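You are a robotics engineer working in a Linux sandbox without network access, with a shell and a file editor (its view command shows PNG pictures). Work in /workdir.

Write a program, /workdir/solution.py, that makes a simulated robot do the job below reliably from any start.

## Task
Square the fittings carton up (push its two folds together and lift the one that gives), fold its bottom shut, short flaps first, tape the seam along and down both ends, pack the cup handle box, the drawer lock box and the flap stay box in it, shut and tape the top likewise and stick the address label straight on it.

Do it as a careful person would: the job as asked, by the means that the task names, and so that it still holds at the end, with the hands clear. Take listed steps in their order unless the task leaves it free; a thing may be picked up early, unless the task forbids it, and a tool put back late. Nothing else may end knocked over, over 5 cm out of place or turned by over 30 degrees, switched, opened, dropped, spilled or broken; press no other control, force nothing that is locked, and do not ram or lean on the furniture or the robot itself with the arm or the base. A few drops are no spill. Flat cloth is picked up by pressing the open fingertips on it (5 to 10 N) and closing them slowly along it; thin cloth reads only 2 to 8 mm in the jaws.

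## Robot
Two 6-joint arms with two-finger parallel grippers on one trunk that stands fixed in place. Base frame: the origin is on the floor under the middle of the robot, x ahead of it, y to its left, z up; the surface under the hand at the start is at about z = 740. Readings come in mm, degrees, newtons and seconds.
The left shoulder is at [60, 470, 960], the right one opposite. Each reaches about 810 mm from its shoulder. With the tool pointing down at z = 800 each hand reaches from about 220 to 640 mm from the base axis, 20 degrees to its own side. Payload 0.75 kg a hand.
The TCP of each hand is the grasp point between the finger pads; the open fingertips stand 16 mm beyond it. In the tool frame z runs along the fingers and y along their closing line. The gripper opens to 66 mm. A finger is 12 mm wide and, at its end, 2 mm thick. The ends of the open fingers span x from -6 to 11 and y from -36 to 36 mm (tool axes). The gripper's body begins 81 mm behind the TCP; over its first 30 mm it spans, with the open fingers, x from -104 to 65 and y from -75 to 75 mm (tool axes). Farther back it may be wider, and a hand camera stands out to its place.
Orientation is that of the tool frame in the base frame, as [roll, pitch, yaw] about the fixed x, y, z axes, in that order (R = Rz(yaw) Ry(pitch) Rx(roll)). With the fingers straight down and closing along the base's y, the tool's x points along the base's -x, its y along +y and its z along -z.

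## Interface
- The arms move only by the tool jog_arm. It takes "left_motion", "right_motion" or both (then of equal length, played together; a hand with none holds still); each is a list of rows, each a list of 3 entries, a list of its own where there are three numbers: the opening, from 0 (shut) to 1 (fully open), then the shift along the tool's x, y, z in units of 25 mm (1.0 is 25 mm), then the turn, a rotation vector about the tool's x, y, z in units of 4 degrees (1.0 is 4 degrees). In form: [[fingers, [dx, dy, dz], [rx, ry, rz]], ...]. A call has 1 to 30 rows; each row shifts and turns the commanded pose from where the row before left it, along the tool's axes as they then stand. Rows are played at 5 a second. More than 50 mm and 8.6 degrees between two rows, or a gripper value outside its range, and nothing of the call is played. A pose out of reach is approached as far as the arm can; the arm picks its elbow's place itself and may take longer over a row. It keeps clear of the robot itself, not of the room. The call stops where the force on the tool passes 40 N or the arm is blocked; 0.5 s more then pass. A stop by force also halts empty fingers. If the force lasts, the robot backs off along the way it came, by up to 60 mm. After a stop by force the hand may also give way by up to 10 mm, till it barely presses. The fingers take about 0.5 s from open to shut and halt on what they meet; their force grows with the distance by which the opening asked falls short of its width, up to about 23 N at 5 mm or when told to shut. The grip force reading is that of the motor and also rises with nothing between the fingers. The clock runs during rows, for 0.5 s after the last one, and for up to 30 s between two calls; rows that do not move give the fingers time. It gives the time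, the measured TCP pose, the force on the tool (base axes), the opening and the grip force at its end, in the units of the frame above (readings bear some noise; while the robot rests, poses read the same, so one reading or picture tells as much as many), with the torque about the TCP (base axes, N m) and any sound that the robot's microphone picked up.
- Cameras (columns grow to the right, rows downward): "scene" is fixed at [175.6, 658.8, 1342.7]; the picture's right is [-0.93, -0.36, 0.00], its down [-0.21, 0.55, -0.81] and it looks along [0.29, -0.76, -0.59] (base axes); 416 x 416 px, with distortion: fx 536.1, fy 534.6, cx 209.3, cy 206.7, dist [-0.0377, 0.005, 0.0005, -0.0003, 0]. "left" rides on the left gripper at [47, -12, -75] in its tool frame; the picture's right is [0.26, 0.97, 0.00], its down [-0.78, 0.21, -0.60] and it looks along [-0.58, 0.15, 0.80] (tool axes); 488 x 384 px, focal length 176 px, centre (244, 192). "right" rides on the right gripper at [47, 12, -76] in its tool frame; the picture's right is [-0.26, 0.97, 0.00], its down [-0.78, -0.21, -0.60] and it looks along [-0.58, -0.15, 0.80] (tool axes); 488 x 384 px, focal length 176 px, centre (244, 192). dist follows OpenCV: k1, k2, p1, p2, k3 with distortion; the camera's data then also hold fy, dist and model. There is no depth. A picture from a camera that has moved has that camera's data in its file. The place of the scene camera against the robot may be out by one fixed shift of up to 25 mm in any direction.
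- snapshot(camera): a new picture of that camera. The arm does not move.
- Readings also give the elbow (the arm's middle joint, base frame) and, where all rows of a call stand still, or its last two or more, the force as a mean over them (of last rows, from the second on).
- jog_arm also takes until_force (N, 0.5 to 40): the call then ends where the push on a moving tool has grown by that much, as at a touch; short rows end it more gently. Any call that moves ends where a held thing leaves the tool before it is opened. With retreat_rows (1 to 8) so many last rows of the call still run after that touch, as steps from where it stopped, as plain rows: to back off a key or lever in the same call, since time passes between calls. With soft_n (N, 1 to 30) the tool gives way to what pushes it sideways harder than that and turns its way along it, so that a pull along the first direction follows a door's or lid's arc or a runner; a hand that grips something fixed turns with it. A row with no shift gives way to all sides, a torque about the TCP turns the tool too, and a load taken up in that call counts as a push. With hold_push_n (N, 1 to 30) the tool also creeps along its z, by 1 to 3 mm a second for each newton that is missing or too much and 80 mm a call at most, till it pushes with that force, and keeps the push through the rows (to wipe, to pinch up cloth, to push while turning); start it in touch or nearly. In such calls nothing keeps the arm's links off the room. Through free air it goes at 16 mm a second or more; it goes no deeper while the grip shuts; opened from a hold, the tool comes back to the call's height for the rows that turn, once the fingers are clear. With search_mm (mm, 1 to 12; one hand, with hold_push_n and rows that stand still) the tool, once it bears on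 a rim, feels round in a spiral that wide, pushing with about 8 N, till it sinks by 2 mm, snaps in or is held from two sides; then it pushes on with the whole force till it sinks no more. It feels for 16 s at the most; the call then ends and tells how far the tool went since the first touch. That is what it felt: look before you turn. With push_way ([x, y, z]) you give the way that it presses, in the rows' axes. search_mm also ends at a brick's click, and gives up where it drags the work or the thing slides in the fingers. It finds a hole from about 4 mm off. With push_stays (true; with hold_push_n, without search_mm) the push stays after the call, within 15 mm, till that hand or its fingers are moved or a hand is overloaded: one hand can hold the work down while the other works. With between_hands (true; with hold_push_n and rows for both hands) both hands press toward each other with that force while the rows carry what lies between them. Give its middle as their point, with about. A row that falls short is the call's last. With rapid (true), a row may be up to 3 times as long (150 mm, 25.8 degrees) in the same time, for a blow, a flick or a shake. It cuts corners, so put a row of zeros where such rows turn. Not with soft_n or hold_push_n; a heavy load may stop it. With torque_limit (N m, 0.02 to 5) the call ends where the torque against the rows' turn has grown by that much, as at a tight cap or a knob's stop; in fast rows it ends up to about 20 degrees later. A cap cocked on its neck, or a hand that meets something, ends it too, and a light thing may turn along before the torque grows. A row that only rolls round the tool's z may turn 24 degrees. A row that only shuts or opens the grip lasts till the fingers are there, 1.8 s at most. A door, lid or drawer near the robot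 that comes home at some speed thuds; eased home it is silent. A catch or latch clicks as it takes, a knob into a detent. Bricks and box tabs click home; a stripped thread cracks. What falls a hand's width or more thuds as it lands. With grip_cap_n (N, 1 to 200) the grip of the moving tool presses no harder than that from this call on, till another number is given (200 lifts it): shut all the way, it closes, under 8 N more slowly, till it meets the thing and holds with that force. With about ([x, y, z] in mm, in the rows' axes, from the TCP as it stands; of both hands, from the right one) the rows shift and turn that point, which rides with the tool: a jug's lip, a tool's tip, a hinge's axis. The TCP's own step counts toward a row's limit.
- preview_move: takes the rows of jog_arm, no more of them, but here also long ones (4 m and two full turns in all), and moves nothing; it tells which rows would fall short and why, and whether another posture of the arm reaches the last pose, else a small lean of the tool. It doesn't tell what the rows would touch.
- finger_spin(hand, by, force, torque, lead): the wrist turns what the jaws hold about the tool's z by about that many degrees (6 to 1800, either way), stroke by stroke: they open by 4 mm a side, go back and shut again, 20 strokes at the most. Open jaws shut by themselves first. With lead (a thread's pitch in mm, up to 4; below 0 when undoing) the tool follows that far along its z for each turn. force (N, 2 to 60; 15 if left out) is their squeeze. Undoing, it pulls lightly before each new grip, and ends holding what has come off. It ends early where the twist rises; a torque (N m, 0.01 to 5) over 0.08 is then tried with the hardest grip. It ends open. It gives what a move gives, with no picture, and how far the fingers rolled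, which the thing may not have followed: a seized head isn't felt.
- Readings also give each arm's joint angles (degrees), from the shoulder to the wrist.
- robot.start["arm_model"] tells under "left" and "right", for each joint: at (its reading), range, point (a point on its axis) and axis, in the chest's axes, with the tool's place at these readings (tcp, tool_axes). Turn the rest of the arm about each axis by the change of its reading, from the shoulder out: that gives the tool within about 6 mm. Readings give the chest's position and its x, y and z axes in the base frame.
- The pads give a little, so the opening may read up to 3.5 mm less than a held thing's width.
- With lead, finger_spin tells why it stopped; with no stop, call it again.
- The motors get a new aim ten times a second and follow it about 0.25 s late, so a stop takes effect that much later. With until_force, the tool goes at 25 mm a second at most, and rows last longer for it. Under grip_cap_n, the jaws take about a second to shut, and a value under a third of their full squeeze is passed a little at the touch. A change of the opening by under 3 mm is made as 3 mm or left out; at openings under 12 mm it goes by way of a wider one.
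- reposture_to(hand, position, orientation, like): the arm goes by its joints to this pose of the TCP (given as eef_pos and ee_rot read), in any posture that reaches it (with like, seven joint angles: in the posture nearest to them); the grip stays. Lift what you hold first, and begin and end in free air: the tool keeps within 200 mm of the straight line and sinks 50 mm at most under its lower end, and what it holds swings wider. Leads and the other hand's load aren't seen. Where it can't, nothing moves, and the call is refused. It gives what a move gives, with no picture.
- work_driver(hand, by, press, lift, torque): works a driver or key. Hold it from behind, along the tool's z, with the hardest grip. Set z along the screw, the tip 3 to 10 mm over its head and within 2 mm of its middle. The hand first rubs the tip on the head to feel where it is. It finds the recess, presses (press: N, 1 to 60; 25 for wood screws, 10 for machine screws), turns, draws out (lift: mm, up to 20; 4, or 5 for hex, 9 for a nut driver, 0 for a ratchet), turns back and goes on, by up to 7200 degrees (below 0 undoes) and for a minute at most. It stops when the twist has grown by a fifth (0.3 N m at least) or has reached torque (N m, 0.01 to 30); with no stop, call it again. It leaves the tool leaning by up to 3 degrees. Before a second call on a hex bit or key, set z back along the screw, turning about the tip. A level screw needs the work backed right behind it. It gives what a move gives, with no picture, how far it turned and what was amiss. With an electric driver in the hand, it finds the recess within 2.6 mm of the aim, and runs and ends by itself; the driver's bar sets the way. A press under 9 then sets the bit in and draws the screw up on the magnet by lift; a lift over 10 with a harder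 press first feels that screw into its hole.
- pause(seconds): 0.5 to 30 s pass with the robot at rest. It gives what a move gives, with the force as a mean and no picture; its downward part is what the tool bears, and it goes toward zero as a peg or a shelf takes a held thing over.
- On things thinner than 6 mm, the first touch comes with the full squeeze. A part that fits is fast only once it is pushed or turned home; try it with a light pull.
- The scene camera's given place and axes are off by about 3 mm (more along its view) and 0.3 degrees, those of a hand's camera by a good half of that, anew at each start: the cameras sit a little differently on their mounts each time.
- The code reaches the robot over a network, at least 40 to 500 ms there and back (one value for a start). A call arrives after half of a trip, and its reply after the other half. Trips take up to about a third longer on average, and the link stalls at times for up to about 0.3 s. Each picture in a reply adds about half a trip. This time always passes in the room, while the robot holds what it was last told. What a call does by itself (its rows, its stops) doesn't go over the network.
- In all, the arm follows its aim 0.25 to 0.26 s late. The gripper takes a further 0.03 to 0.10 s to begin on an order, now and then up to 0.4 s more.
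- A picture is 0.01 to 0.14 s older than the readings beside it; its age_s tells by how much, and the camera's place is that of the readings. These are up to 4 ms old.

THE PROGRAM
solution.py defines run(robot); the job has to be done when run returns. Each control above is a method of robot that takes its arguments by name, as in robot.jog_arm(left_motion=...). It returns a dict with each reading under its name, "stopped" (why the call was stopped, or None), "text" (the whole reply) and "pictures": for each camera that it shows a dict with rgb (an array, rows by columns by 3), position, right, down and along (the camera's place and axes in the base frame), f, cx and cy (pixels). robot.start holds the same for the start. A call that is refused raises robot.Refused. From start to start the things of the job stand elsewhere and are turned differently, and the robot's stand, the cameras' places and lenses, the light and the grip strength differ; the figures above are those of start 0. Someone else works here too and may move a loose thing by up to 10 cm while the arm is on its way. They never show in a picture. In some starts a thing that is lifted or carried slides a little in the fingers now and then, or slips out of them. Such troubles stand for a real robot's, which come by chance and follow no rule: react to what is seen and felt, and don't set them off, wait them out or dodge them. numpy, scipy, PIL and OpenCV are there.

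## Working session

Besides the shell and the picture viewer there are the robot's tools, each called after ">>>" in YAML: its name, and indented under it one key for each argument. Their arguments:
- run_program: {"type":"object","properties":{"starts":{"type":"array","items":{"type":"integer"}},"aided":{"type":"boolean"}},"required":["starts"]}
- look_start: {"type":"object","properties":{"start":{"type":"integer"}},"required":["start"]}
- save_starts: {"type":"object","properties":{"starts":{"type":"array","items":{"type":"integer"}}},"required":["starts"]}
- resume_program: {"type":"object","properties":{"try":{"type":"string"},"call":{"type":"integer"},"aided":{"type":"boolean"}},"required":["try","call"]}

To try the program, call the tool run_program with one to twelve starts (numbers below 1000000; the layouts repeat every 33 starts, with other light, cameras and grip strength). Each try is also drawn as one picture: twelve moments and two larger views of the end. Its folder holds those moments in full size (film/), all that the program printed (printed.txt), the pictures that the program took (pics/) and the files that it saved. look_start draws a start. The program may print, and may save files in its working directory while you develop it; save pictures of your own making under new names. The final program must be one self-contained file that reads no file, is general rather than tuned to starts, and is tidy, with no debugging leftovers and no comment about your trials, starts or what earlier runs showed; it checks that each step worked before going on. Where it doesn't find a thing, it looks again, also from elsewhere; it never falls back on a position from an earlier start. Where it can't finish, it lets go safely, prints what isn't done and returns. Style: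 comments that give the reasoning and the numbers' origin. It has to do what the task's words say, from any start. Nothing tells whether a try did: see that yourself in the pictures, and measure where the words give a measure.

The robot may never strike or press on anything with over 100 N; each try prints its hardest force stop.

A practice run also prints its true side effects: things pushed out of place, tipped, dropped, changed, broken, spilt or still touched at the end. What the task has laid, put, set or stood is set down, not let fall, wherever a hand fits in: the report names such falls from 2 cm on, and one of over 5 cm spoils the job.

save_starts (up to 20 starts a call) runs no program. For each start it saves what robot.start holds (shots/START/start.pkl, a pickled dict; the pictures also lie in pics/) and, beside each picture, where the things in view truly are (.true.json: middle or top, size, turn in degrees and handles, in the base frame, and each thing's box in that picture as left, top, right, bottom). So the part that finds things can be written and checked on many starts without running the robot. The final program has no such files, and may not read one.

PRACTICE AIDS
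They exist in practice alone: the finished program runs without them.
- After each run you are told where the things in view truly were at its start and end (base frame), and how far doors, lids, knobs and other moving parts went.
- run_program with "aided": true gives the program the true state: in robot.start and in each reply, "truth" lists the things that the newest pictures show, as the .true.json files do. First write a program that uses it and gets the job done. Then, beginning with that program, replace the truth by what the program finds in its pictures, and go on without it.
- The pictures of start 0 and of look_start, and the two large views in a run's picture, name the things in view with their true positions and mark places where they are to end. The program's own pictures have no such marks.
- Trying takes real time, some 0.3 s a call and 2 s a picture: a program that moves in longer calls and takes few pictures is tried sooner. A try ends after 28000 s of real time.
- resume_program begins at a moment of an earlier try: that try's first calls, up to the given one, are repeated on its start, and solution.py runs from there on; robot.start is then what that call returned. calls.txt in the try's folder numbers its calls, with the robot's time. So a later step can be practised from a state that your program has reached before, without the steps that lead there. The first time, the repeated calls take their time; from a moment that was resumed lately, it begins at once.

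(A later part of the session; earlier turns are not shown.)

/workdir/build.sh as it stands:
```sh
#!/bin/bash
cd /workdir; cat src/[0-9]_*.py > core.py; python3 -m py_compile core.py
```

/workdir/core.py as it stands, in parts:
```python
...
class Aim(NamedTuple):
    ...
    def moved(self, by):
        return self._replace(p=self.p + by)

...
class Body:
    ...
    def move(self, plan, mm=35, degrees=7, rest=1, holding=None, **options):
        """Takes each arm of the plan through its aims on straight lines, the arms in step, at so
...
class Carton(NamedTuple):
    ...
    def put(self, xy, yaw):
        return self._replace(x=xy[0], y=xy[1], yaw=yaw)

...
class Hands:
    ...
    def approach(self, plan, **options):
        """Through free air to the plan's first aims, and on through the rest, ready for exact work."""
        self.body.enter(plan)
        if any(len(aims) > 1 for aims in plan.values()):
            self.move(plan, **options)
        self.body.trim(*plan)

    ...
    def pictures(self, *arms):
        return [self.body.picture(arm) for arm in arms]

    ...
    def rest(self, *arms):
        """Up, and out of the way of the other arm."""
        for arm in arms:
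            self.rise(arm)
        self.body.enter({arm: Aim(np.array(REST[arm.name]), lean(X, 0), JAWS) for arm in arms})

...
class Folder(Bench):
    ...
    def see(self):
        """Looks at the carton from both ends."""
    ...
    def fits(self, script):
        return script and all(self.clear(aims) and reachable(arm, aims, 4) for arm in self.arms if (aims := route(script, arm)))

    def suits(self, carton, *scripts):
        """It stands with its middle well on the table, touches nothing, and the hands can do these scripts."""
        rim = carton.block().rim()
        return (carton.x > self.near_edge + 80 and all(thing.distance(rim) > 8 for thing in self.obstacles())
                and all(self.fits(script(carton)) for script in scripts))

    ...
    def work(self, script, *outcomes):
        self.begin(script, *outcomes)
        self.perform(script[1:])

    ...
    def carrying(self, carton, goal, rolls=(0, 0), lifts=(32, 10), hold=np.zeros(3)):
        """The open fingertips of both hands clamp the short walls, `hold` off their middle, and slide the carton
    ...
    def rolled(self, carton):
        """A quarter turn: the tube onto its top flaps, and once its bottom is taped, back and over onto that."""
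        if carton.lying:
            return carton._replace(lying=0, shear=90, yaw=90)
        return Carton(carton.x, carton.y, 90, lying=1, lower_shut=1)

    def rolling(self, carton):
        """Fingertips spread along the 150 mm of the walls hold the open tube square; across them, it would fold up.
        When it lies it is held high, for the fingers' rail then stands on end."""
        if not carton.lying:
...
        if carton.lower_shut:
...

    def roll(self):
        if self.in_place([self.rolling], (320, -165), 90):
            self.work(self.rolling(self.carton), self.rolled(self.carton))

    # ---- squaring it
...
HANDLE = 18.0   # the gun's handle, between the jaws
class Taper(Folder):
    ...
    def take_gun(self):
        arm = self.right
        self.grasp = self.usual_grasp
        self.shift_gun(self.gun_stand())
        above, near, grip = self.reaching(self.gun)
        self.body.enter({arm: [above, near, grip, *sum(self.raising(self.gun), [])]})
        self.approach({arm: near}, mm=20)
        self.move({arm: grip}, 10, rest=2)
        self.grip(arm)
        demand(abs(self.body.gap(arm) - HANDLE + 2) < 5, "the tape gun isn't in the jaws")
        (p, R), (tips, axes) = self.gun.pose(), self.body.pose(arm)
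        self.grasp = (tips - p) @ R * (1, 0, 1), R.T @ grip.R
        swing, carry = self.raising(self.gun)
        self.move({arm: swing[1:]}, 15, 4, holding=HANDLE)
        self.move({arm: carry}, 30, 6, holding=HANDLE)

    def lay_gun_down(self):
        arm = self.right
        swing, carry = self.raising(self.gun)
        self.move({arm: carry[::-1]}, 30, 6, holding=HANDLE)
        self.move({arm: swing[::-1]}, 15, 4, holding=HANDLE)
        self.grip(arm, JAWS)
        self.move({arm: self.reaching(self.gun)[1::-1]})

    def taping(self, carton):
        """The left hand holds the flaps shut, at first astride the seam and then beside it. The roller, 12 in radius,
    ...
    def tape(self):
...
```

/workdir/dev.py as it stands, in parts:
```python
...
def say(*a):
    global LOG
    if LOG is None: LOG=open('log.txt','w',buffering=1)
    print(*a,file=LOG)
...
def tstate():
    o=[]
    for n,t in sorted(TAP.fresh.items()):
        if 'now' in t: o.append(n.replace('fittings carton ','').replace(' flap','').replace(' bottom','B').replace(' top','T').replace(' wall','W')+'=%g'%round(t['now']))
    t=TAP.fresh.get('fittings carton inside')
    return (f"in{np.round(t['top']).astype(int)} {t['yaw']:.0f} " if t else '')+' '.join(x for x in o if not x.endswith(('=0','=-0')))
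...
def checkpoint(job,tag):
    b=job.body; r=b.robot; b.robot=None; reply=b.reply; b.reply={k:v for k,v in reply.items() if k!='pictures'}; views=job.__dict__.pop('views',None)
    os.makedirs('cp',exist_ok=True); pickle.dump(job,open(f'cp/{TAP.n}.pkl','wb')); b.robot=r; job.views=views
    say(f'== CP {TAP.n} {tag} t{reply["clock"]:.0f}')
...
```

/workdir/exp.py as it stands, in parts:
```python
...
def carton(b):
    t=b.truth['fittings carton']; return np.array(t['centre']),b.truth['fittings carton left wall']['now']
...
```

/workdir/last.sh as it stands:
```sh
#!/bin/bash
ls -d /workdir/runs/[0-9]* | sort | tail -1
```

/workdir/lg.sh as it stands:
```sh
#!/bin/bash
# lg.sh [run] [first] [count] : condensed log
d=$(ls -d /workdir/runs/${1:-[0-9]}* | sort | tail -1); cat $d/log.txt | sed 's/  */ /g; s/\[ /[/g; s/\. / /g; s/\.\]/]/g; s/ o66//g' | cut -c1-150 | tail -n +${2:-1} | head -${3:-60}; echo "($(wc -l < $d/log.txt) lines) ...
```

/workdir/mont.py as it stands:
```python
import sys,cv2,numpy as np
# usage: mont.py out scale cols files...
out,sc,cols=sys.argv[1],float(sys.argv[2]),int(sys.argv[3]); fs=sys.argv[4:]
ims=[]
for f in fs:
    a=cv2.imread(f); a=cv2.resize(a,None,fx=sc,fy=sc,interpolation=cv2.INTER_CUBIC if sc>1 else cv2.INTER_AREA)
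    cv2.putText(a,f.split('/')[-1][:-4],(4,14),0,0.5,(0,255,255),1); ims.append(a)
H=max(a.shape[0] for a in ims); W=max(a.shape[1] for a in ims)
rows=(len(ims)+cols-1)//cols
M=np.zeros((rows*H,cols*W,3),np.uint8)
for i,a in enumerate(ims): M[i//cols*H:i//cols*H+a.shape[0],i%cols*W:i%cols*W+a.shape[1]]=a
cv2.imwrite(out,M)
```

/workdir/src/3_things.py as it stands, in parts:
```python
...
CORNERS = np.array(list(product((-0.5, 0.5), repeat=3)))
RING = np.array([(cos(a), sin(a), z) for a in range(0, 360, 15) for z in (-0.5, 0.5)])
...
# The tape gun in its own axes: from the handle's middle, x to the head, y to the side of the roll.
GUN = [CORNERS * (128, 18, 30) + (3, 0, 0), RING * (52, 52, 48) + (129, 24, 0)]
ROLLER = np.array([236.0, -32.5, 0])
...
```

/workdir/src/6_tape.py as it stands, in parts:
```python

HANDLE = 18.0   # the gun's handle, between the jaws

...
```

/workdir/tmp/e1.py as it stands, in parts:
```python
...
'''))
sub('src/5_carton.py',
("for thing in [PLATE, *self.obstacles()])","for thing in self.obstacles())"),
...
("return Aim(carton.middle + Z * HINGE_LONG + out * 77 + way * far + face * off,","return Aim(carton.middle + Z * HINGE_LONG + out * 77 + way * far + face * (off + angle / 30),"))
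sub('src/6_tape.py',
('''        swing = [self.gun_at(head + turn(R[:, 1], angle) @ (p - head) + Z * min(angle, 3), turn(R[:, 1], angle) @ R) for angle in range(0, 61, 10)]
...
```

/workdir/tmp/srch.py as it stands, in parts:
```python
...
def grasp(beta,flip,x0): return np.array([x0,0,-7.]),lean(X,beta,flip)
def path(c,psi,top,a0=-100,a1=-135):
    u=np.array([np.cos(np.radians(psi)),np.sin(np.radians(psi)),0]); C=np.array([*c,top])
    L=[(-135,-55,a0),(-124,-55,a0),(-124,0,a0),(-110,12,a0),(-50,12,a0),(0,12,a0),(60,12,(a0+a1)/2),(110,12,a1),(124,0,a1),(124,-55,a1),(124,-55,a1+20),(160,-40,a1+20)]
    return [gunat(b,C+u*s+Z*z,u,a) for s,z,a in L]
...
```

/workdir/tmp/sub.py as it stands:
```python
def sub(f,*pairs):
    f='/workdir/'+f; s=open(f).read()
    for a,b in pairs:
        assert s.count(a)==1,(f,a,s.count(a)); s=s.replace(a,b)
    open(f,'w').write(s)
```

```bash
cd /workdir && ./lg.sh
```

```text
== CP 150 t230
#151 t232 l [332 -58 1096] e[-5 0 -1] F[-2 4 -2] | r [332 -298 1096] e[0 -1 -2] F[-1 1 -2]
 find_carton [331.2 -179.7 93 93.4 0 0 0 0 0 ] agree 0.98 in[331 -174 911] -87 backW=94 leftW=86 rightW=86
== STEP fold_short_flaps
#156 t242 r [254 -184 1037] e[0 -1 -6] F[-1 -2 -1] o40
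#157 t243 r [254 -184 1007] e[-2 -1 -4] F[1 0 2] o40
 still_there 1.0 agree 0.96 [1.7 -1.2 -0.1]
#159 t245 r [254 -184 962] e[-1 0 -1] F[-1 0 2] o40
#160 t246 r [254 -184 962] e[-1 0 -1] F[1 0 4] o2
#161 t250 r [248 -60 962] e[2 -2 0] F[-2 -5 1] o2
#162 t252 r [248 -60 962] e[1 -1 -1] F[0 -2 1] o33
#163 t253 r [248 -60 1032] e[1 -1 -6] F[0 0 -2] o33
== CP 163 t253
#164 t257 l [325 60 1096] e[0 1 -9] F[-2 2 -2] | r [325 -180 1096] e[1 -2 -4] F[2 1 2]
 find_carton [323.9 -78.1 90 104.3 0 0 0 0 0 ] agree 0.98 in[326 -58 911] -90 backW=105 leftW=75 rightW=75
== STEP true_up
#167 t261 l [310 330 1000] e[-2 1 -3] F[0 0 0]
#168 t263 r [247 -78 1037] e[0 -1 -2] F[-1 -3 -2] o40
#169 t264 r [247 -78 1007] e[0 -2 -2] F[0 0 2] o40
 still_there 1.0 agree 0.97 [1 8.5 -1.2]
#171 t266 r [247 -78 962] e[1 0 0] F[0 2 1] o40
#172 t268 r [247 -78 962] e[1 0 0] F[1 0 4] o2
#173 t271 r [278 -111 962] e[-1 2 0] F[2 3 1] o2
#174 t272 r [278 -111 962] e[-1 1 0] F[1 3 0] o33
#175 t274 r [278 -111 1032] e[0 1 0] F[0 0 -2] o33
== CP 175 t274
#176 t278 l [396 -11 1073] e[-1 1 -10] F[-3 3 -3] | r [304 -262 1096] e[-1 -1 0] F[1 0 2]
 find_carton [345.9 -141.1 60.8 102.5 0 0 0 0 0 ] agree 0.98 in[354 -129 911] -119 backW=102 frontT=1 leftW=78 rightW=78
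== STEP true_up
#179 t281 l [343 45 984] e[-1 2 -8] F[2 -1 0] o30 | r [349 -327 984] e[-1 -1 1] F[-3 0 -1] o30
#180 t282 l [343 30 894] e[-3 4 -10] F[1 0 2] o30 | r [349 -312 894] e[1 -2 1] F[0 0 1] o30
 still_there 1.0 agree 0.97 [-0 -1 0.1]
#183 t287 l [334 -9 894] e[-1 -2 1] F[1 -3 -2] o30 | r [358 -274 894] e[-2 2 0] F[3 0 -2] o30
#184 t289 l [330 41 994] e[1 -1 1] F[1 -1 -2] o30 | r [362 -324 994] e[-2 2 2] F[1 -1 -3] o30
== CP 184 t289
#185 t290 l [397 -2 1073] e[0 1 -1] F[-5 3 -1] | r [305 -254 1096] e[-4 2 -1] F[0 -1 -2]
 find_carton [344.2 -142.2 63.6 86.9 0 0 0 0 0 ] agree 0.98 in[342 -145 911] -116 backW=87 frontT=1 leftW=93 rightW=93
== STEP fold_short_flaps
#188 t295 l [310 330 1000] e[-2 0 2] F[2 -1 1]
#189 t297 r [275 -108 1037] e[-6 2 -2] F[-2 -3 -1] o40
#190 t298 r [275 -108 1007] e[-6 2 -1] F[0 1 1] o40
 still_there 1.0 agree 0.98 [1.1 -0.3 0 ]
#192 t300 r [275 -108 962] e[-1 1 0] F[0 0 1] o40
#193 t302 r [275 -108 962] e[0 1 0] F[1 0 4] o2
#194 t304 r [248 -60 962] e[3 -1 0] F[-1 -4 -1] o2
#195 t306 r [248 -60 962] e[1 0 0] F[-1 -2 0] o33
#196 t307 r [248 -60 1032] e[2 0 -2] F[0 0 -2] o33
== CP 196 t307
#197 t311 l [325 60 1096] e[0 0 1] F[-2 2 -2] | r [325 -180 1096] e[2 -2 0] F[3 3 1]
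 find_carton [327.1 -77 90.5 94.7 0 0 0 0 0 ] agree 0.97 in[327 -67 911] -90 backW=96 frontB=-1 leftW=84 rightW=84
== STEP fold_short_flaps
#200 t315 l [325 111 1016] e[0 0 1] F[-3 2 -2] o48 | r [329 -265 1016] e[0 -2 0] F[0 0 0] o48
#201 t317 l [326 86 961] e[0 0 1] F[0 0 2] o48 | r [329 -240 961] e[1 -3 1] F[0 0 2] o48
 still_there 1.0 agree 0.99 [2.2 1 -0.4]
#204 t318 l [326 67 956] e[-1 -1 1] F[-2 2 0] o48 | r [328 -221 956] e[0 0 -1] F[-2 -2 -1] o48
#205 t321 l [326 19 915] e[-1 -3 2] F[-1 1 3] o48 | r [328 -173 915] e[0 5 2] F[0 0 6] o48
#206 t323 l [326 20 880] e[-1 -3 2] F[1 -1 5] o48 | r [328 -174 880] e[-1 3 1] F[0 1 4] o48
 STOP stopped in row 5 (left hand): the held thing left the tool; the commanded pose is now the measured one
#208 t326 l [326 27 880] e[1 -1 10] F[0 0 0] o18 | r [328 -182 880] e[0 -2 2] F[0 0 -3] o17
#209 t330 l [326 46 1015] e[1 1 8] F[3 -5 1] o48 | r [328 -200 1015] e[2 1 4] F[2 2 1] o48
(95 lines)
```

```bash
cd /workdir && ./lg.sh 065 61 40
```

```text
== CP 209 t330
#210 t334 l [326 43 1096] e[0 3 11] F[1 0 -2] | r [328 -197 1096] e[0 -2 5] F[-2 -1 -2]
 find_carton [329.2 -79 88.8 89.5 88 0 0 0 0 ] agree 0.97 in[329 -79 911] -91 backB=-1 backW=89 frontB=-1 frontT=1 leftB=88 leftW=91 rightB=90 rightW=
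== STEP fold_long_flaps
#213 t338 l [310 330 1000] e[-1 1 8] F[1 0 0]
#214 t340 r [252 -77 1037] e[0 0 3] F[-2 -3 -2] o40
#215 t341 r [252 -77 1007] e[0 1 5] F[0 1 2] o40
 still_there 1.0 agree 0.99 [1.9 -0.1 0.6]
#217 t343 r [252 -77 962] e[0 1 -1] F[0 1 1] o40
#218 t344 r [252 -77 962] e[0 1 -2] F[0 1 4] o2
#219 t348 r [301 -169 962] e[0 -1 -2] F[3 2 0] o2
#220 t349 r [301 -169 962] e[1 0 0] F[2 3 1] o33
#221 t351 r [301 -169 1032] e[1 -1 -1] F[1 0 0] o33
== CP 221 t351
#222 t354 l [270 -30 1096] e[0 1 10] F[0 3 0] | r [415 -219 1096] e[1 -2 0] F[-4 -1 -3]
 find_carton [358 -119.4 134.3 93.2 88 0 0 0 0 ] agree 0.97 in[356 -118 911] -45 backB=-1 backW=93 frontT=1 leftB=88 leftW=87 rightB=90 rightW=87
== STEP fold_long_flaps
#225 t356 l [434 -45 1042] e[4 4 11] F[-4 3 -2] o0 | r [281 -194 1042] e[2 -3 0] F[3 2 1] o0
#226 t358 l [434 -45 978] e[4 3 7] F[-1 2 -1] o0 | r [281 -194 978] e[1 -3 0] F[0 -1 1] o0
 still_there 1.0 agree 1.00 [0.8 -0.3 -0.7]
#229 t360 l [416 -63 980] e[-1 0 2] F[-3 3 -1] o0 | r [300 -176 980] e[0 2 0] F[-3 -1 0] o0
#230 t361 l [408 -70 979] e[-2 -1 2] F[3 3 1] o0 | r [308 -169 979] e[1 2 1] F[-5 -6 0] o0
#231 t363 l [402 -76 977] e[0 0 3] F[4 5 3] o0 | r [314 -163 977] e[0 2 2] F[-6 -4 3] o0
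#232 t364 l [396 -82 973] e[4 4 -1] F[3 5 4] o0 | r [320 -157 973] e[1 3 0] F[-5 -5 2] o0
#233 t365 l [389 -89 967] e[2 1 -2] F[4 1 5] o0 | r [326 -150 967] e[1 2 1] F[-5 -4 5] o0
#234 t366 l [383 -95 959] e[-1 -1 -3] F[3 3 5] o0 | r [333 -144 959] e[2 3 0] F[-4 -3 6] o0
#235 t368 l [378 -100 948] e[-2 -1 -3] F[4 -1 6] o0 | r [338 -139 948] e[1 2 -1] F[-3 -2 7] o0
#236 t369 l [375 -103 936] e[-2 -1 -4] F[2 -1 6] o0 | r [341 -136 936] e[1 2 -1] F[-1 0 6] o0
#237 t371 l [374 -104 924] e[-2 -1 -1] F[-2 3 13] o0 | r [342 -135 924] e[1 2 1] F[0 -1 11] o0
#238 t374 l [413 -65 998] e[-2 -2 4] F[0 -1 -3] o0 | r [303 -174 998] e[0 2 0] F[2 3 0] o0
== CP 238 t374
#239 t376 l [274 -34 1073] e[-3 -1 3] F[0 -1 -2] | r [442 -205 1073] e[0 4 1] F[-4 -2 -2]
 find_carton [355 -118.9 134.2 94.9 88 45.9 47 0 0 ] agree 0.98 in[355 -118 911] -46 backB=47 backW=92 frontB=46 leftB=88 leftW=88 rightB=90 rightW=88
== STEP tape
== stopped
(95 lines)
```

```bash
cd /workdir
python3 - <<'E'
import sys; sys.path.insert(0,'tmp')
from sub import sub
sub('src/5_carton.py',
("""    def rolling(self, carton):
""","""    def rolling(self, carton, goal=None):
"""),
("""        if not carton.lying:
            return self.carrying(carton, self.rolled(carton), (90, 0), (0, 12))
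        if carton.lower_shut:
            return self.carrying(carton, self.rolled(carton), (90, 0), (0, 12), 25 * Z + 20 * carton.n)
        return self.carrying(carton, self.rolled(carton), (-90, 0), (0, 12), 25 * Z)
""","""        hold = carton.lying * (25 * Z + 20 * carton.lower_shut * carton.n)
        first = -90 if carton.lying and not carton.lower_shut else 90
        return self.carrying(carton, goal or self.rolled(carton), (first, 0), (0, 12), hold)
"""),
("""            self.work(self.rolling(self.carton), self.rolled(self.carton))
""","""            carton, rolled = self.carton, self.rolled(self.carton)
            # As it is stood up, it is also taken as far as can be towards the middle, where the flaps are folded.
            goals = [rolled.put((max(315, self.near_edge + 92), y), 90) for y in np.arange(-40, carton.y, -20) if carton.lying]
            goal = next((goal for goal in goals if self.suits(goal) and self.fits(self.rolling(carton, goal))), rolled)
            self.work(self.rolling(carton, goal), goal)
"""))
sub('src/6_tape.py',
("""        self.move({arm: carry}, 30, 6, holding=HANDLE)
""","""        arm.load = 3.5, (np.array([120, 15, 0]) - self.grasp[0]) @ self.grasp[1]   # its weight is mostly the roll's
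        self.move({arm: carry}, 30, 6, holding=HANDLE)
"""),
("""        self.move({arm: swing[::-1]}, 15, 4, holding=HANDLE)
""","""        arm.load = 0.0, np.zeros(3)
        self.move({arm: swing[::-1]}, 15, 4, holding=HANDLE)
"""))
E
./build.sh; python3 dry2.py -v 30 | grep -v repost | cut -c1-100 | head -24; cat > solution.py <<'E'
import sys; sys.path.insert(0,'/workdir')
import dev
from core import *
def then(j):
    c=j.see(); j.rest(*j.arms); j.take_gun(); j.pictures(j.right); s=j.taping(c)
    j.approach(s[0][0]); j.approach(s[1][0],holding=HANDLE); j.pictures(j.left); dev.checkpoint(j,'gun')
    a=s[0][0][j.left][0]
    for up,f in ((40,5),(25,8),(18,12),(14,12),(11,12),(9,12),(7,12),(5,12),(3,12)):
        j.move({j.left:a.moved(Z*(up-65))._replace(push=-f*Z)},8); dev.say(up,dev.tstate())
    j.pictures(j.left)
def run(robot): dev.run(robot,resume=('065',238),then=then)
E
```

```text
   park green [ 380. -230.   90.    3.    0.    0.    0.    1.    0.] t21
   take green 0 0 0 20 [ 380. -230.   90.    3.    0.    0.    0.    1.    0.] t24
   park red [ 380. -230.   90.    3.    0.    0.    0.    1.    0.] t44
   take red 180 -20 20 20 [ 380. -230.   90.    3.    0.    0.    0.    1.    0.] t47
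   square [ 380. -230.   90.    3.    0.    0.    0.    1.    0.] t84
   square [ 305. -210.   90.    3.    0.    0.    0.    1.    0.] t98
   roll [ 305. -156.   90.   83.    0.    0.    0.    1.    0.] t131
   fold_short_flaps [315. -40.  90.  90.   0.   0.   0.   0.   0.] t157
   fold_long_flaps [315. -40.  90.  90.  88.   0.   0.   0.   0.] t184
   fold_long_flaps [ 355. -115.  135.   90.   88.    0.    0.    0.    0.] t206
   tape [ 355. -115.  135.   90.   88.   47.   47.    0.    0.] t233
   roll [ 355. -115.  135.   90.   88.   90.   90.    0.    0.] t356
   roll [ 320. -165.   90.   90.   88.   90.   90.    0.    0.] t378
   roll [ 320. -165.   90.   90.    0.    0.    0.    1.    1.] t404
   pack [315. -80.  90.  90.   0.   0.   0.   0.   1.] t427
   pack [305.   0.  90.  90.   0.   0.   0.   0.   1.] t450
   park blue [305.   0.  90.  90.   0.   0.   0.   0.   1.] t454
   take blue 180 28 [305.   0.  90.  90.   0.   0.   0.   0.   1.] t457
   pack [305.   0.  90.  90.   0.   0.   0.   0.   1.] t493
   park red [305.   0.  90.  90.   0.   0.   0.   0.   1.] t497
   take red 0 28 [305.   0.  90.  90.   0.   0.   0.   0.   1.] t499
   pack [305.   0.  90.  90.   0.   0.   0.   0.   1.] t531
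   park green [305.   0.  90.  90.   0.   0.   0.   0.   1.] t535
   take green 180 10 [305.   0.  90.  90.   0.   0.   0.   0.   1.] t538
```

>>> resume_program:
  try: "065_start30"
  call: 238
  aided: true

```text
start 30: the program ran to its end; ended at 411 s after 21 calls; force stops 0; side effects: carton gun is still touched; picture: runs/066_start30/film.png
truly, at the start (base frame, mm): fittings carton middle [380.0, -155.0, 742.0], turned -90.0 degrees; cup handle box middle [278.0, 141.0, 761.0], turned -115.0 degrees; fittings carton inside top [335.0, -155.0, 818.0], turned -90.0 degrees; drawer lock box middle [369.0, 248.0, 760.0], turned -100.0 degrees; flap stay box middle [473.0, 21.0, 757.0], turned 179.0 degrees; address label middle [505.0, 140.0, 815.0], turned -90.0 degrees; fittings carton left bottom flap middle [295.0, -120.0, 748.0], turned to 0.0 degrees (shut 90.0, open 0.0); fittings carton left wall middle [380.0, -120.0, 748.0], turned to 2.0 degrees (shut 90.0, open 0.0); fittings carton front bottom flap middle [291.0, -155.0, 742.0], turned to 0.0 degrees (shut 90.0, open 0.0); fittings carton left top flap middle [465.0, -120.0, 748.0], turned to 0.0 degrees (shut 90.0, open 0.0); fittings carton front top flap middle [469.0, -155.0, 742.0], turned to 0.0 degrees (shut 90.0, open 0.0); fittings carton back bottom flap middle [291.0, -305.0, 751.0], turned to 0.0 degrees (shut 90.0, open 0.0); fittings carton back wall middle [380.0, -305.0, 751.0], turned to 178.0 degrees (shut 90.0, open 0.0); label feeder middle [531.0, 140.0, 777.0], turned -90.0 degrees; fittings carton right bottom flap middle [295.0, -340.0, 744.0], turned to -0.0 degrees (shut 90.0, open 0.0); fittings carton right wall middle [380.0, -340.0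, 744.0], turned to 2.0 degrees (shut 90.0, open 0.0)
truly, at the end (base frame, mm): fittings carton middle [299.0, -172.0, 866.0], turned -46.0 degrees; cup handle box middle [273.0, 231.0, 761.0], turned -90.0 degrees; fittings carton inside top [354.0, -118.0, 911.0], turned -46.0 degrees; drawer lock box middle [369.0, 248.0, 760.0], turned -100.0 degrees; flap stay box middle [484.0, 277.0, 757.0], turned 1.0 degrees; address label middle [505.0, 140.0, 815.0], turned -90.0 degrees; red tape gun middle [486.0, -572.0, 769.0], turned 15.0 degrees; label feeder middle [531.0, 140.0, 777.0], turned -90.0 degrees; fittings carton right top flap middle [435.0, -200.0, 782.0], turned to -0.4 degrees (shut 90.0, open 0.0); fittings carton left wall middle [278.0, -40.0, 866.0], turned to 87.4 degrees (shut 90.0, open 0.0); fittings carton left bottom flap middle [303.0, -69.0, 914.0], turned to 88.8 degrees (shut 90.0, open 0.0); fittings carton right wall middle [435.0, -200.0, 866.0], turned to 87.4 degrees (shut 90.0, open 0.0); fittings carton back bottom flap middle [393.0, -88.0, 943.0], turned to 46.6 degrees (shut 90.0, open 0.0); fittings carton back wall middle [413.0, -69.0, 866.0], turned to 92.6 degrees (shut 90.0, open 0.0); fittings carton left top flap middle [278.0, -40.0, 782.0], turned to 0.0 degrees (shut 90.0, open 0.0)
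truly, parts that move: fittings carton left bottom flap turns from 90 (shut) to 0 (open) degrees: 0 at the start, 0 to 159 on the way, 88.8 at the end; fittings carton left wall turns from 90 (shut) to 0 (open) degrees: 2 at the start, 2 to 93 on the way, 87.4 at the end; fittings carton front bottom flap turns from 90 (shut) to 0 (open) degrees: 0 at the start, -1.5 to 90.3 on the way, 46.2 at the end; fittings carton left top flap turns from 90 (shut) to 0 (open) degrees: 0 at the start, 0 to 0 on the way, 0 at the end; fittings carton front top flap turns from 90 (shut) to 0 (open) degrees: 0 at the start, 0 to 3 on the way, 2.1 at the end; fittings carton back bottom flap turns from 90 (shut) to 0 (open) degrees: 0 at the start, -1.6 to 90.3 on the way, 46.6 at the end; fittings carton back wall turns from 90 (shut) to 0 (open) degrees: 178 at the start, 87 to 178 on the way, 92.6 at the end; fittings carton right bottom flap turns from 90 (shut) to 0 (open) degrees: -0 at the start, -0 to 160.1 on the way, 89.2 at the end
```

```bash
cd /workdir && ./lg.sh; ls $(./last.sh)/my
```

```text
#239 t376 l [274 -34 1073] e[-5 -1 4] F[1 -1 -2] | r [442 -205 1073] e[-1 4 2] F[-6 -1 -2]
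 find_carton [354.5 -119.4 134.3 94.8 88 45.7 46.2 0 0 ] agree 0.98 in[354 -118 911] -46 backB=47 backW=93 frontB=46 frontT=2 leftB=89 leftW=87 rightB
#242 t382 l [310 330 1000] e[-1 0 4] F[2 -2 1] | r [310 -450 1000] e[2 5 1] F[3 0 1]
#243 t384 r [408 -582 970] e[3 4 -3] F[-2 1 0]
 find_gun [320.4 -600.7 11.7 1 ] agree 0.94 true [315.0, -599.0, 769.0] 10.0 0
#245 t386 r [355 -594 878] e[4 6 0] F[1 0 1]
#246 t387 r [355 -594 803] e[3 5 -2] F[1 0 1]
 find_gun [320.2 -599.7 11.1 1 ] agree 0.94 true [315.0, -599.0, 769.0] 10.0 0
#248 t389 r [355 -593 748] e[1 1 2] F[0 -1 2]
#249 t391 r [355 -593 748] e[1 1 1] F[0 0 4] o22
#250 t393 r [439 -606 749] e[1 2 0] F[-4 1 0] o22
#251 t395 r [439 -606 749] e[1 2 0] F[0 0 0]
#252 t397 r [439 -606 868] e[2 1 2] F[2 0 -2]
#253 t399 r [492 -591 970] e[0 -4 0] F[-4 1 -2]
 find_gun [404.5 -613.9 16.6 1 ] agree 0.94 true [400.0, -614.0, 769.0] 15.0 0
#255 t405 r [477 -592 861] e[-1 0 -1] F[3 -1 -1]
#256 t406 r [444 -602 786] e[-1 6 0] F[1 0 0]
#257 t407 r [444 -602 786] e[-1 6 0] F[1 0 1]
#258 t409 r [444 -602 751] e[1 0 0] F[-1 1 2]
#259 t411 r [444 -602 751] e[2 0 1] F[-2 1 1] o22

 File "/workdir/dev.py", line 104, in run
 then(job) if then else job.finish()
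 ~~~~^^^^^
 File "solution.py", line 5, in then
 c=j.see(); j.rest(*j.arms); j.take_gun(); j.pictures(j.right); s=j.taping(c)
 ~~~~~~~~~~^^
 File "/workdir/core.py", line 1409, in take_gun
 demand(abs(self.body.gap(arm) - HANDLE + 2) < 5, "the tape gun isn't in the jaws")
 ~~~~~~^^^^^^^^^^^^^^^^^^^^^^^^^^^^^^^^^^^^^^^^^^^^^^^^^^^^^^^^^^^^^^^^^^^^^^^^^^^^
 File "/workdir/core.py", line 22, in demand
 raise Hitch(trouble)
core.Hitch: the tape gun isn't in the jaws

(34 lines)
240_left.png
241_right.png
244_right.png
247_right.png
254_right.png
ov_241_find_carton.jpg
ov_244_find_gun.jpg
ov_247_find_gun.jpg
ov_254_find_gun.jpg
```

```bash
cd /workdir && python3 mont.py tmp/m.png 0.8 3 runs/066*/my/ov_2[45][47]_find_gun.jpg; grep -h find_gun runs/059*/log.txt runs/060*/log.txt
```

```text
   find_gun [ 319.2 -598.7   10.5    1. ] agree 0.95 true [315.0, -599.0, 769.0] 10.0 0
   find_gun [ 319.  -598.4   10.6    1. ] agree 0.95 true [315.0, -599.0, 769.0] 10.0 0
```

View /workdir/tmp/m.png

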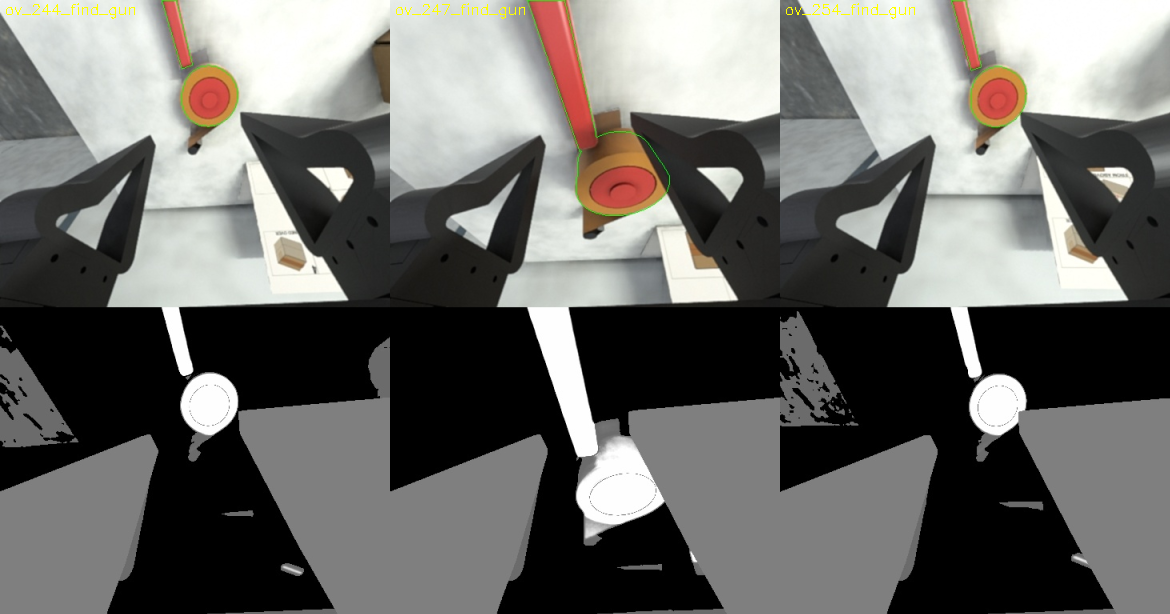

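```bash
cd /workdir && python3 - <<'E'
import sys; sys.path.insert(0,'tmp')
from sub import sub
sub('src/3_things.py',("GUN = [CORNERS * (128, 18, 30) + (3, 0, 0), RING * (52, 52, 48) + (129, 24, 0)]","GUN = [CORNERS * (124, 20, 30) + (5, 0, 0), RING * (52, 52, 48) + (133, 26.5, 0)]"))
sub('src/6_tape.py',("HANDLE = 18.0","HANDLE = 24.0"))
E
./build.sh
```

```text
(no output)
```

>>> resume_program:
  try: "065_start30"
  call: 238
  aided: true

```text
start 30: the program ran to its end; ended at 437 s after 39 calls; force stops 0; side effects: fittings carton back bottom is still touched; fittings carton front bottom is still touched; carton gun is still touched; picture: runs/067_start30/film.png
truly, at the start (base frame, mm): fittings carton middle [380.0, -155.0, 742.0], turned -90.0 degrees; cup handle box middle [278.0, 141.0, 761.0], turned -115.0 degrees; fittings carton inside top [335.0, -155.0, 818.0], turned -90.0 degrees; drawer lock box middle [369.0, 248.0, 760.0], turned -100.0 degrees; flap stay box middle [473.0, 21.0, 757.0], turned 179.0 degrees; address label middle [505.0, 140.0, 815.0], turned -90.0 degrees; fittings carton left bottom flap middle [295.0, -120.0, 748.0], turned to 0.0 degrees (shut 90.0, open 0.0); fittings carton left wall middle [380.0, -120.0, 748.0], turned to 2.0 degrees (shut 90.0, open 0.0); fittings carton front bottom flap middle [291.0, -155.0, 742.0], turned to 0.0 degrees (shut 90.0, open 0.0); fittings carton left top flap middle [465.0, -120.0, 748.0], turned to 0.0 degrees (shut 90.0, open 0.0); fittings carton front top flap middle [469.0, -155.0, 742.0], turned to 0.0 degrees (shut 90.0, open 0.0); fittings carton back bottom flap middle [291.0, -305.0, 751.0], turned to 0.0 degrees (shut 90.0, open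 0.0); fittings carton back wall middle [380.0, -305.0, 751.0], turned to 178.0 degrees (shut 90.0, open 0.0); label feeder middle [531.0, 140.0, 777.0], turned -90.0 degrees; fittings carton right bottom flap middle [295.0, -340.0, 744.0], turned to -0.0 degrees (shut 90.0, open 0.0); fittings carton right wall middle [380.0, -340.0, 744.0], turned to 2.0 degrees (shut 90.0, open 0.0)
truly, at the end (base frame, mm): fittings carton middle [297.0, -174.0, 866.0], turned -45.0 degrees; fittings carton inside top [352.0, -120.0, 911.0], turned -45.0 degrees; drawer lock box middle [369.0, 248.0, 760.0], turned -100.0 degrees; flap stay box middle [484.0, 277.0, 757.0], turned 1.0 degrees; address label middle [505.0, 140.0, 815.0], turned -90.0 degrees; fittings carton left bottom flap middle [302.0, -71.0, 913.0], turned to 90.0 degrees (shut 90.0, open 0.0); fittings carton left wall middle [276.0, -42.0, 866.0], turned to 87.4 degrees (shut 90.0, open 0.0); red tape gun middle [486.0, -247.0, 1006.0], turned 48.0 degrees; fittings carton front bottom flap middle [325.0, -147.0, 917.0], turned to 90.3 degrees (shut 90.0, open 0.0); fittings carton back bottom flap middle [384.0, -97.0, 917.0], turned to 90.2 degrees (shut 90.0, open 0.0); fittings carton back wall middle [412.0, -71.0, 866.0], turned to 92.6 degrees (shut 90.0, open 0.0); fittings carton left top flap middle [276.0, -42.0, 781.0], turned to 0.0 degrees (shut 90.0, open 0.0); fittings carton right bottom flap middle [407.0, -174.0, 913.0], turned to 90.0 degrees (shut 90.0, open 0.0); fittings carton front top flap middle [299.0, -172.0, 778.0], turned to 3.7 degrees (shut 90.0, open 0.0); fittings carton right wall middle [433.0, -202.0, 866.0], turned to 87.4 degrees (shut 90.0, open 0.0); fittings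 carton right top flap middle [433.0, -202.0, 781.0], turned to -0.3 degrees (shut 90.0, open 0.0)
truly, parts that move: fittings carton left bottom flap turns from 90 (shut) to 0 (open) degrees: 0 at the start, 0 to 90 on the way, 90 at the end; fittings carton left wall turns from 90 (shut) to 0 (open) degrees: 2 at the start, 2 to 87.4 on the way, 87.4 at the end; fittings carton front bottom flap turns from 90 (shut) to 0 (open) degrees: 0 at the start, 0 to 90.3 on the way, 90.3 at the end; fittings carton left top flap turns from 90 (shut) to 0 (open) degrees: 0 at the start, 0 to 0 on the way, 0 at the end; fittings carton front top flap turns from 90 (shut) to 0 (open) degrees: 0 at the start, 0 to 3.7 on the way, 3.7 at the end; fittings carton back bottom flap turns from 90 (shut) to 0 (open) degrees: 0 at the start, 0 to 90.2 on the way, 90.2 at the end; fittings carton back wall turns from 90 (shut) to 0 (open) degrees: 178 at the start, 92.6 to 178 on the way, 92.6 at the end; fittings carton right bottom flap turns from 90 (shut) to 0 (open) degrees: -0 at the start, -0 to 90 on the way, 90 at the end
```

```bash
cd /workdir && ./lg.sh "" 5; d=$(./last.sh); python3 mont.py tmp/m.png 0.8 3 $(ls $d/my/[0-9]*.png | tail -3)
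```

```text
 find_gun [315.4 -600.8 10.4 1 ] agree 0.95 true [315.0, -599.0, 769.0] 10.0 0
#245 t386 r [350 -594 878] e[4 5 -1] F[2 0 0]
#246 t387 r [350 -594 803] e[3 5 -2] F[1 0 1]
 find_gun [316 -600 10.1 1 ] agree 0.97 true [315.0, -599.0, 769.0] 10.0 0
#248 t389 r [350 -594 748] e[0 2 1] F[1 -1 2]
#249 t391 r [350 -594 748] e[0 2 1] F[0 0 2] o22
#250 t393 r [439 -606 749] e[0 1 0] F[-4 2 0] o22
#251 t395 r [439 -606 749] e[0 1 0] F[0 0 0]
#252 t397 r [439 -606 868] e[1 0 1] F[1 -1 -3]
#253 t398 r [492 -591 970] e[0 -3 -1] F[-4 1 -1]
 find_gun [405.2 -614 15.5 1 ] agree 0.95 true [403.0, -613.0, 769.0] 15.0 0
#256 t403 r [445 -603 786] e[-4 4 -6] F[1 0 2]
#257 t404 r [445 -603 786] e[-4 5 -6] F[1 0 1]
#258 t406 r [445 -603 751] e[1 0 2] F[-1 1 2]
#259 t408 r [445 -603 751] e[1 -1 2] F[-2 1 2] o22
#260 t412 r [498 -588 928] e[0 0 -3] F[-3 2 -4] o22
#262 t420 r [466 -432 994] e[-2 0 1] F[-3 0 -4] o22
#264 t423 l [298 -62 985] e[-5 -1 5] F[-1 3 0]
#265 t425 r [507 -253 1056] e[-1 -1 1] F[-4 -1 -4] o22
#266 t427 r [484 -229 1056] e[-1 1 -1] F[4 2 -4] o22
== CP 267 gun t427
#268 t428 l [298 -62 960] e[0 2 -7] F[0 0 5]
40 in[355 -117 911] -46 backB=56 backW=93 frontB=57 frontT=1 leftB=89 leftW=87 rightB=89 rightW=87
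#269 t430 l [298 -62 945] e[2 3 -8] F[0 0 10]
25 in[355 -117 911] -46 backB=72 backW=93 frontB=74 frontT=1 leftB=89 leftW=87 rightB=89 rightW=87
#270 t431 l [298 -62 938] e[2 3 -11] F[1 -2 11] o65
18 in[355 -117 911] -45 backB=84 backW=93 frontB=86 frontT=1 leftB=90 leftW=87 rightB=90 rightW=87
#271 t432 l [298 -62 934] e[2 3 -10] F[1 -1 12] o65
14 in[355 -117 911] -45 backB=87 backW=93 frontB=89 frontT=1 leftB=90 leftW=87 rightB=90 rightW=87
#272 t433 l [298 -62 931] e[2 3 -8] F[-1 3 15] o65
11 in[355 -117 911] -45 backB=89 backW=93 frontB=90 frontT=1 leftB=90 leftW=87 rightB=90 rightW=87
#273 t434 l [298 -62 929] e[2 2 -6] F[-2 2 17] o65
9 in[354 -118 911] -45 backB=89 backW=93 frontB=90 frontT=2 leftB=90 leftW=87 rightB=90 rightW=87
#274 t435 l [298 -62 927] e[1 1 -4] F[-3 3 17] o65
7 in[353 -118 911] -45 backB=90 backW=93 frontB=90 frontT=2 leftB=90 leftW=87 rightB=90 rightW=87
#275 t436 l [298 -62 925] e[0 1 -2] F[-2 4 17] o65
5 in[353 -119 911] -45 backB=90 backW=93 frontB=90 frontT=3 leftB=90 leftW=87 rightB=90 rightW=87
#276 t437 l [298 -62 923] e[0 0 0] F[-3 6 20] o65
3 in[352 -120 911] -45 backB=90 backW=93 frontB=90 frontT=4 leftB=90 leftW=87 rightB=90 rightW=87
(43 lines)
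```

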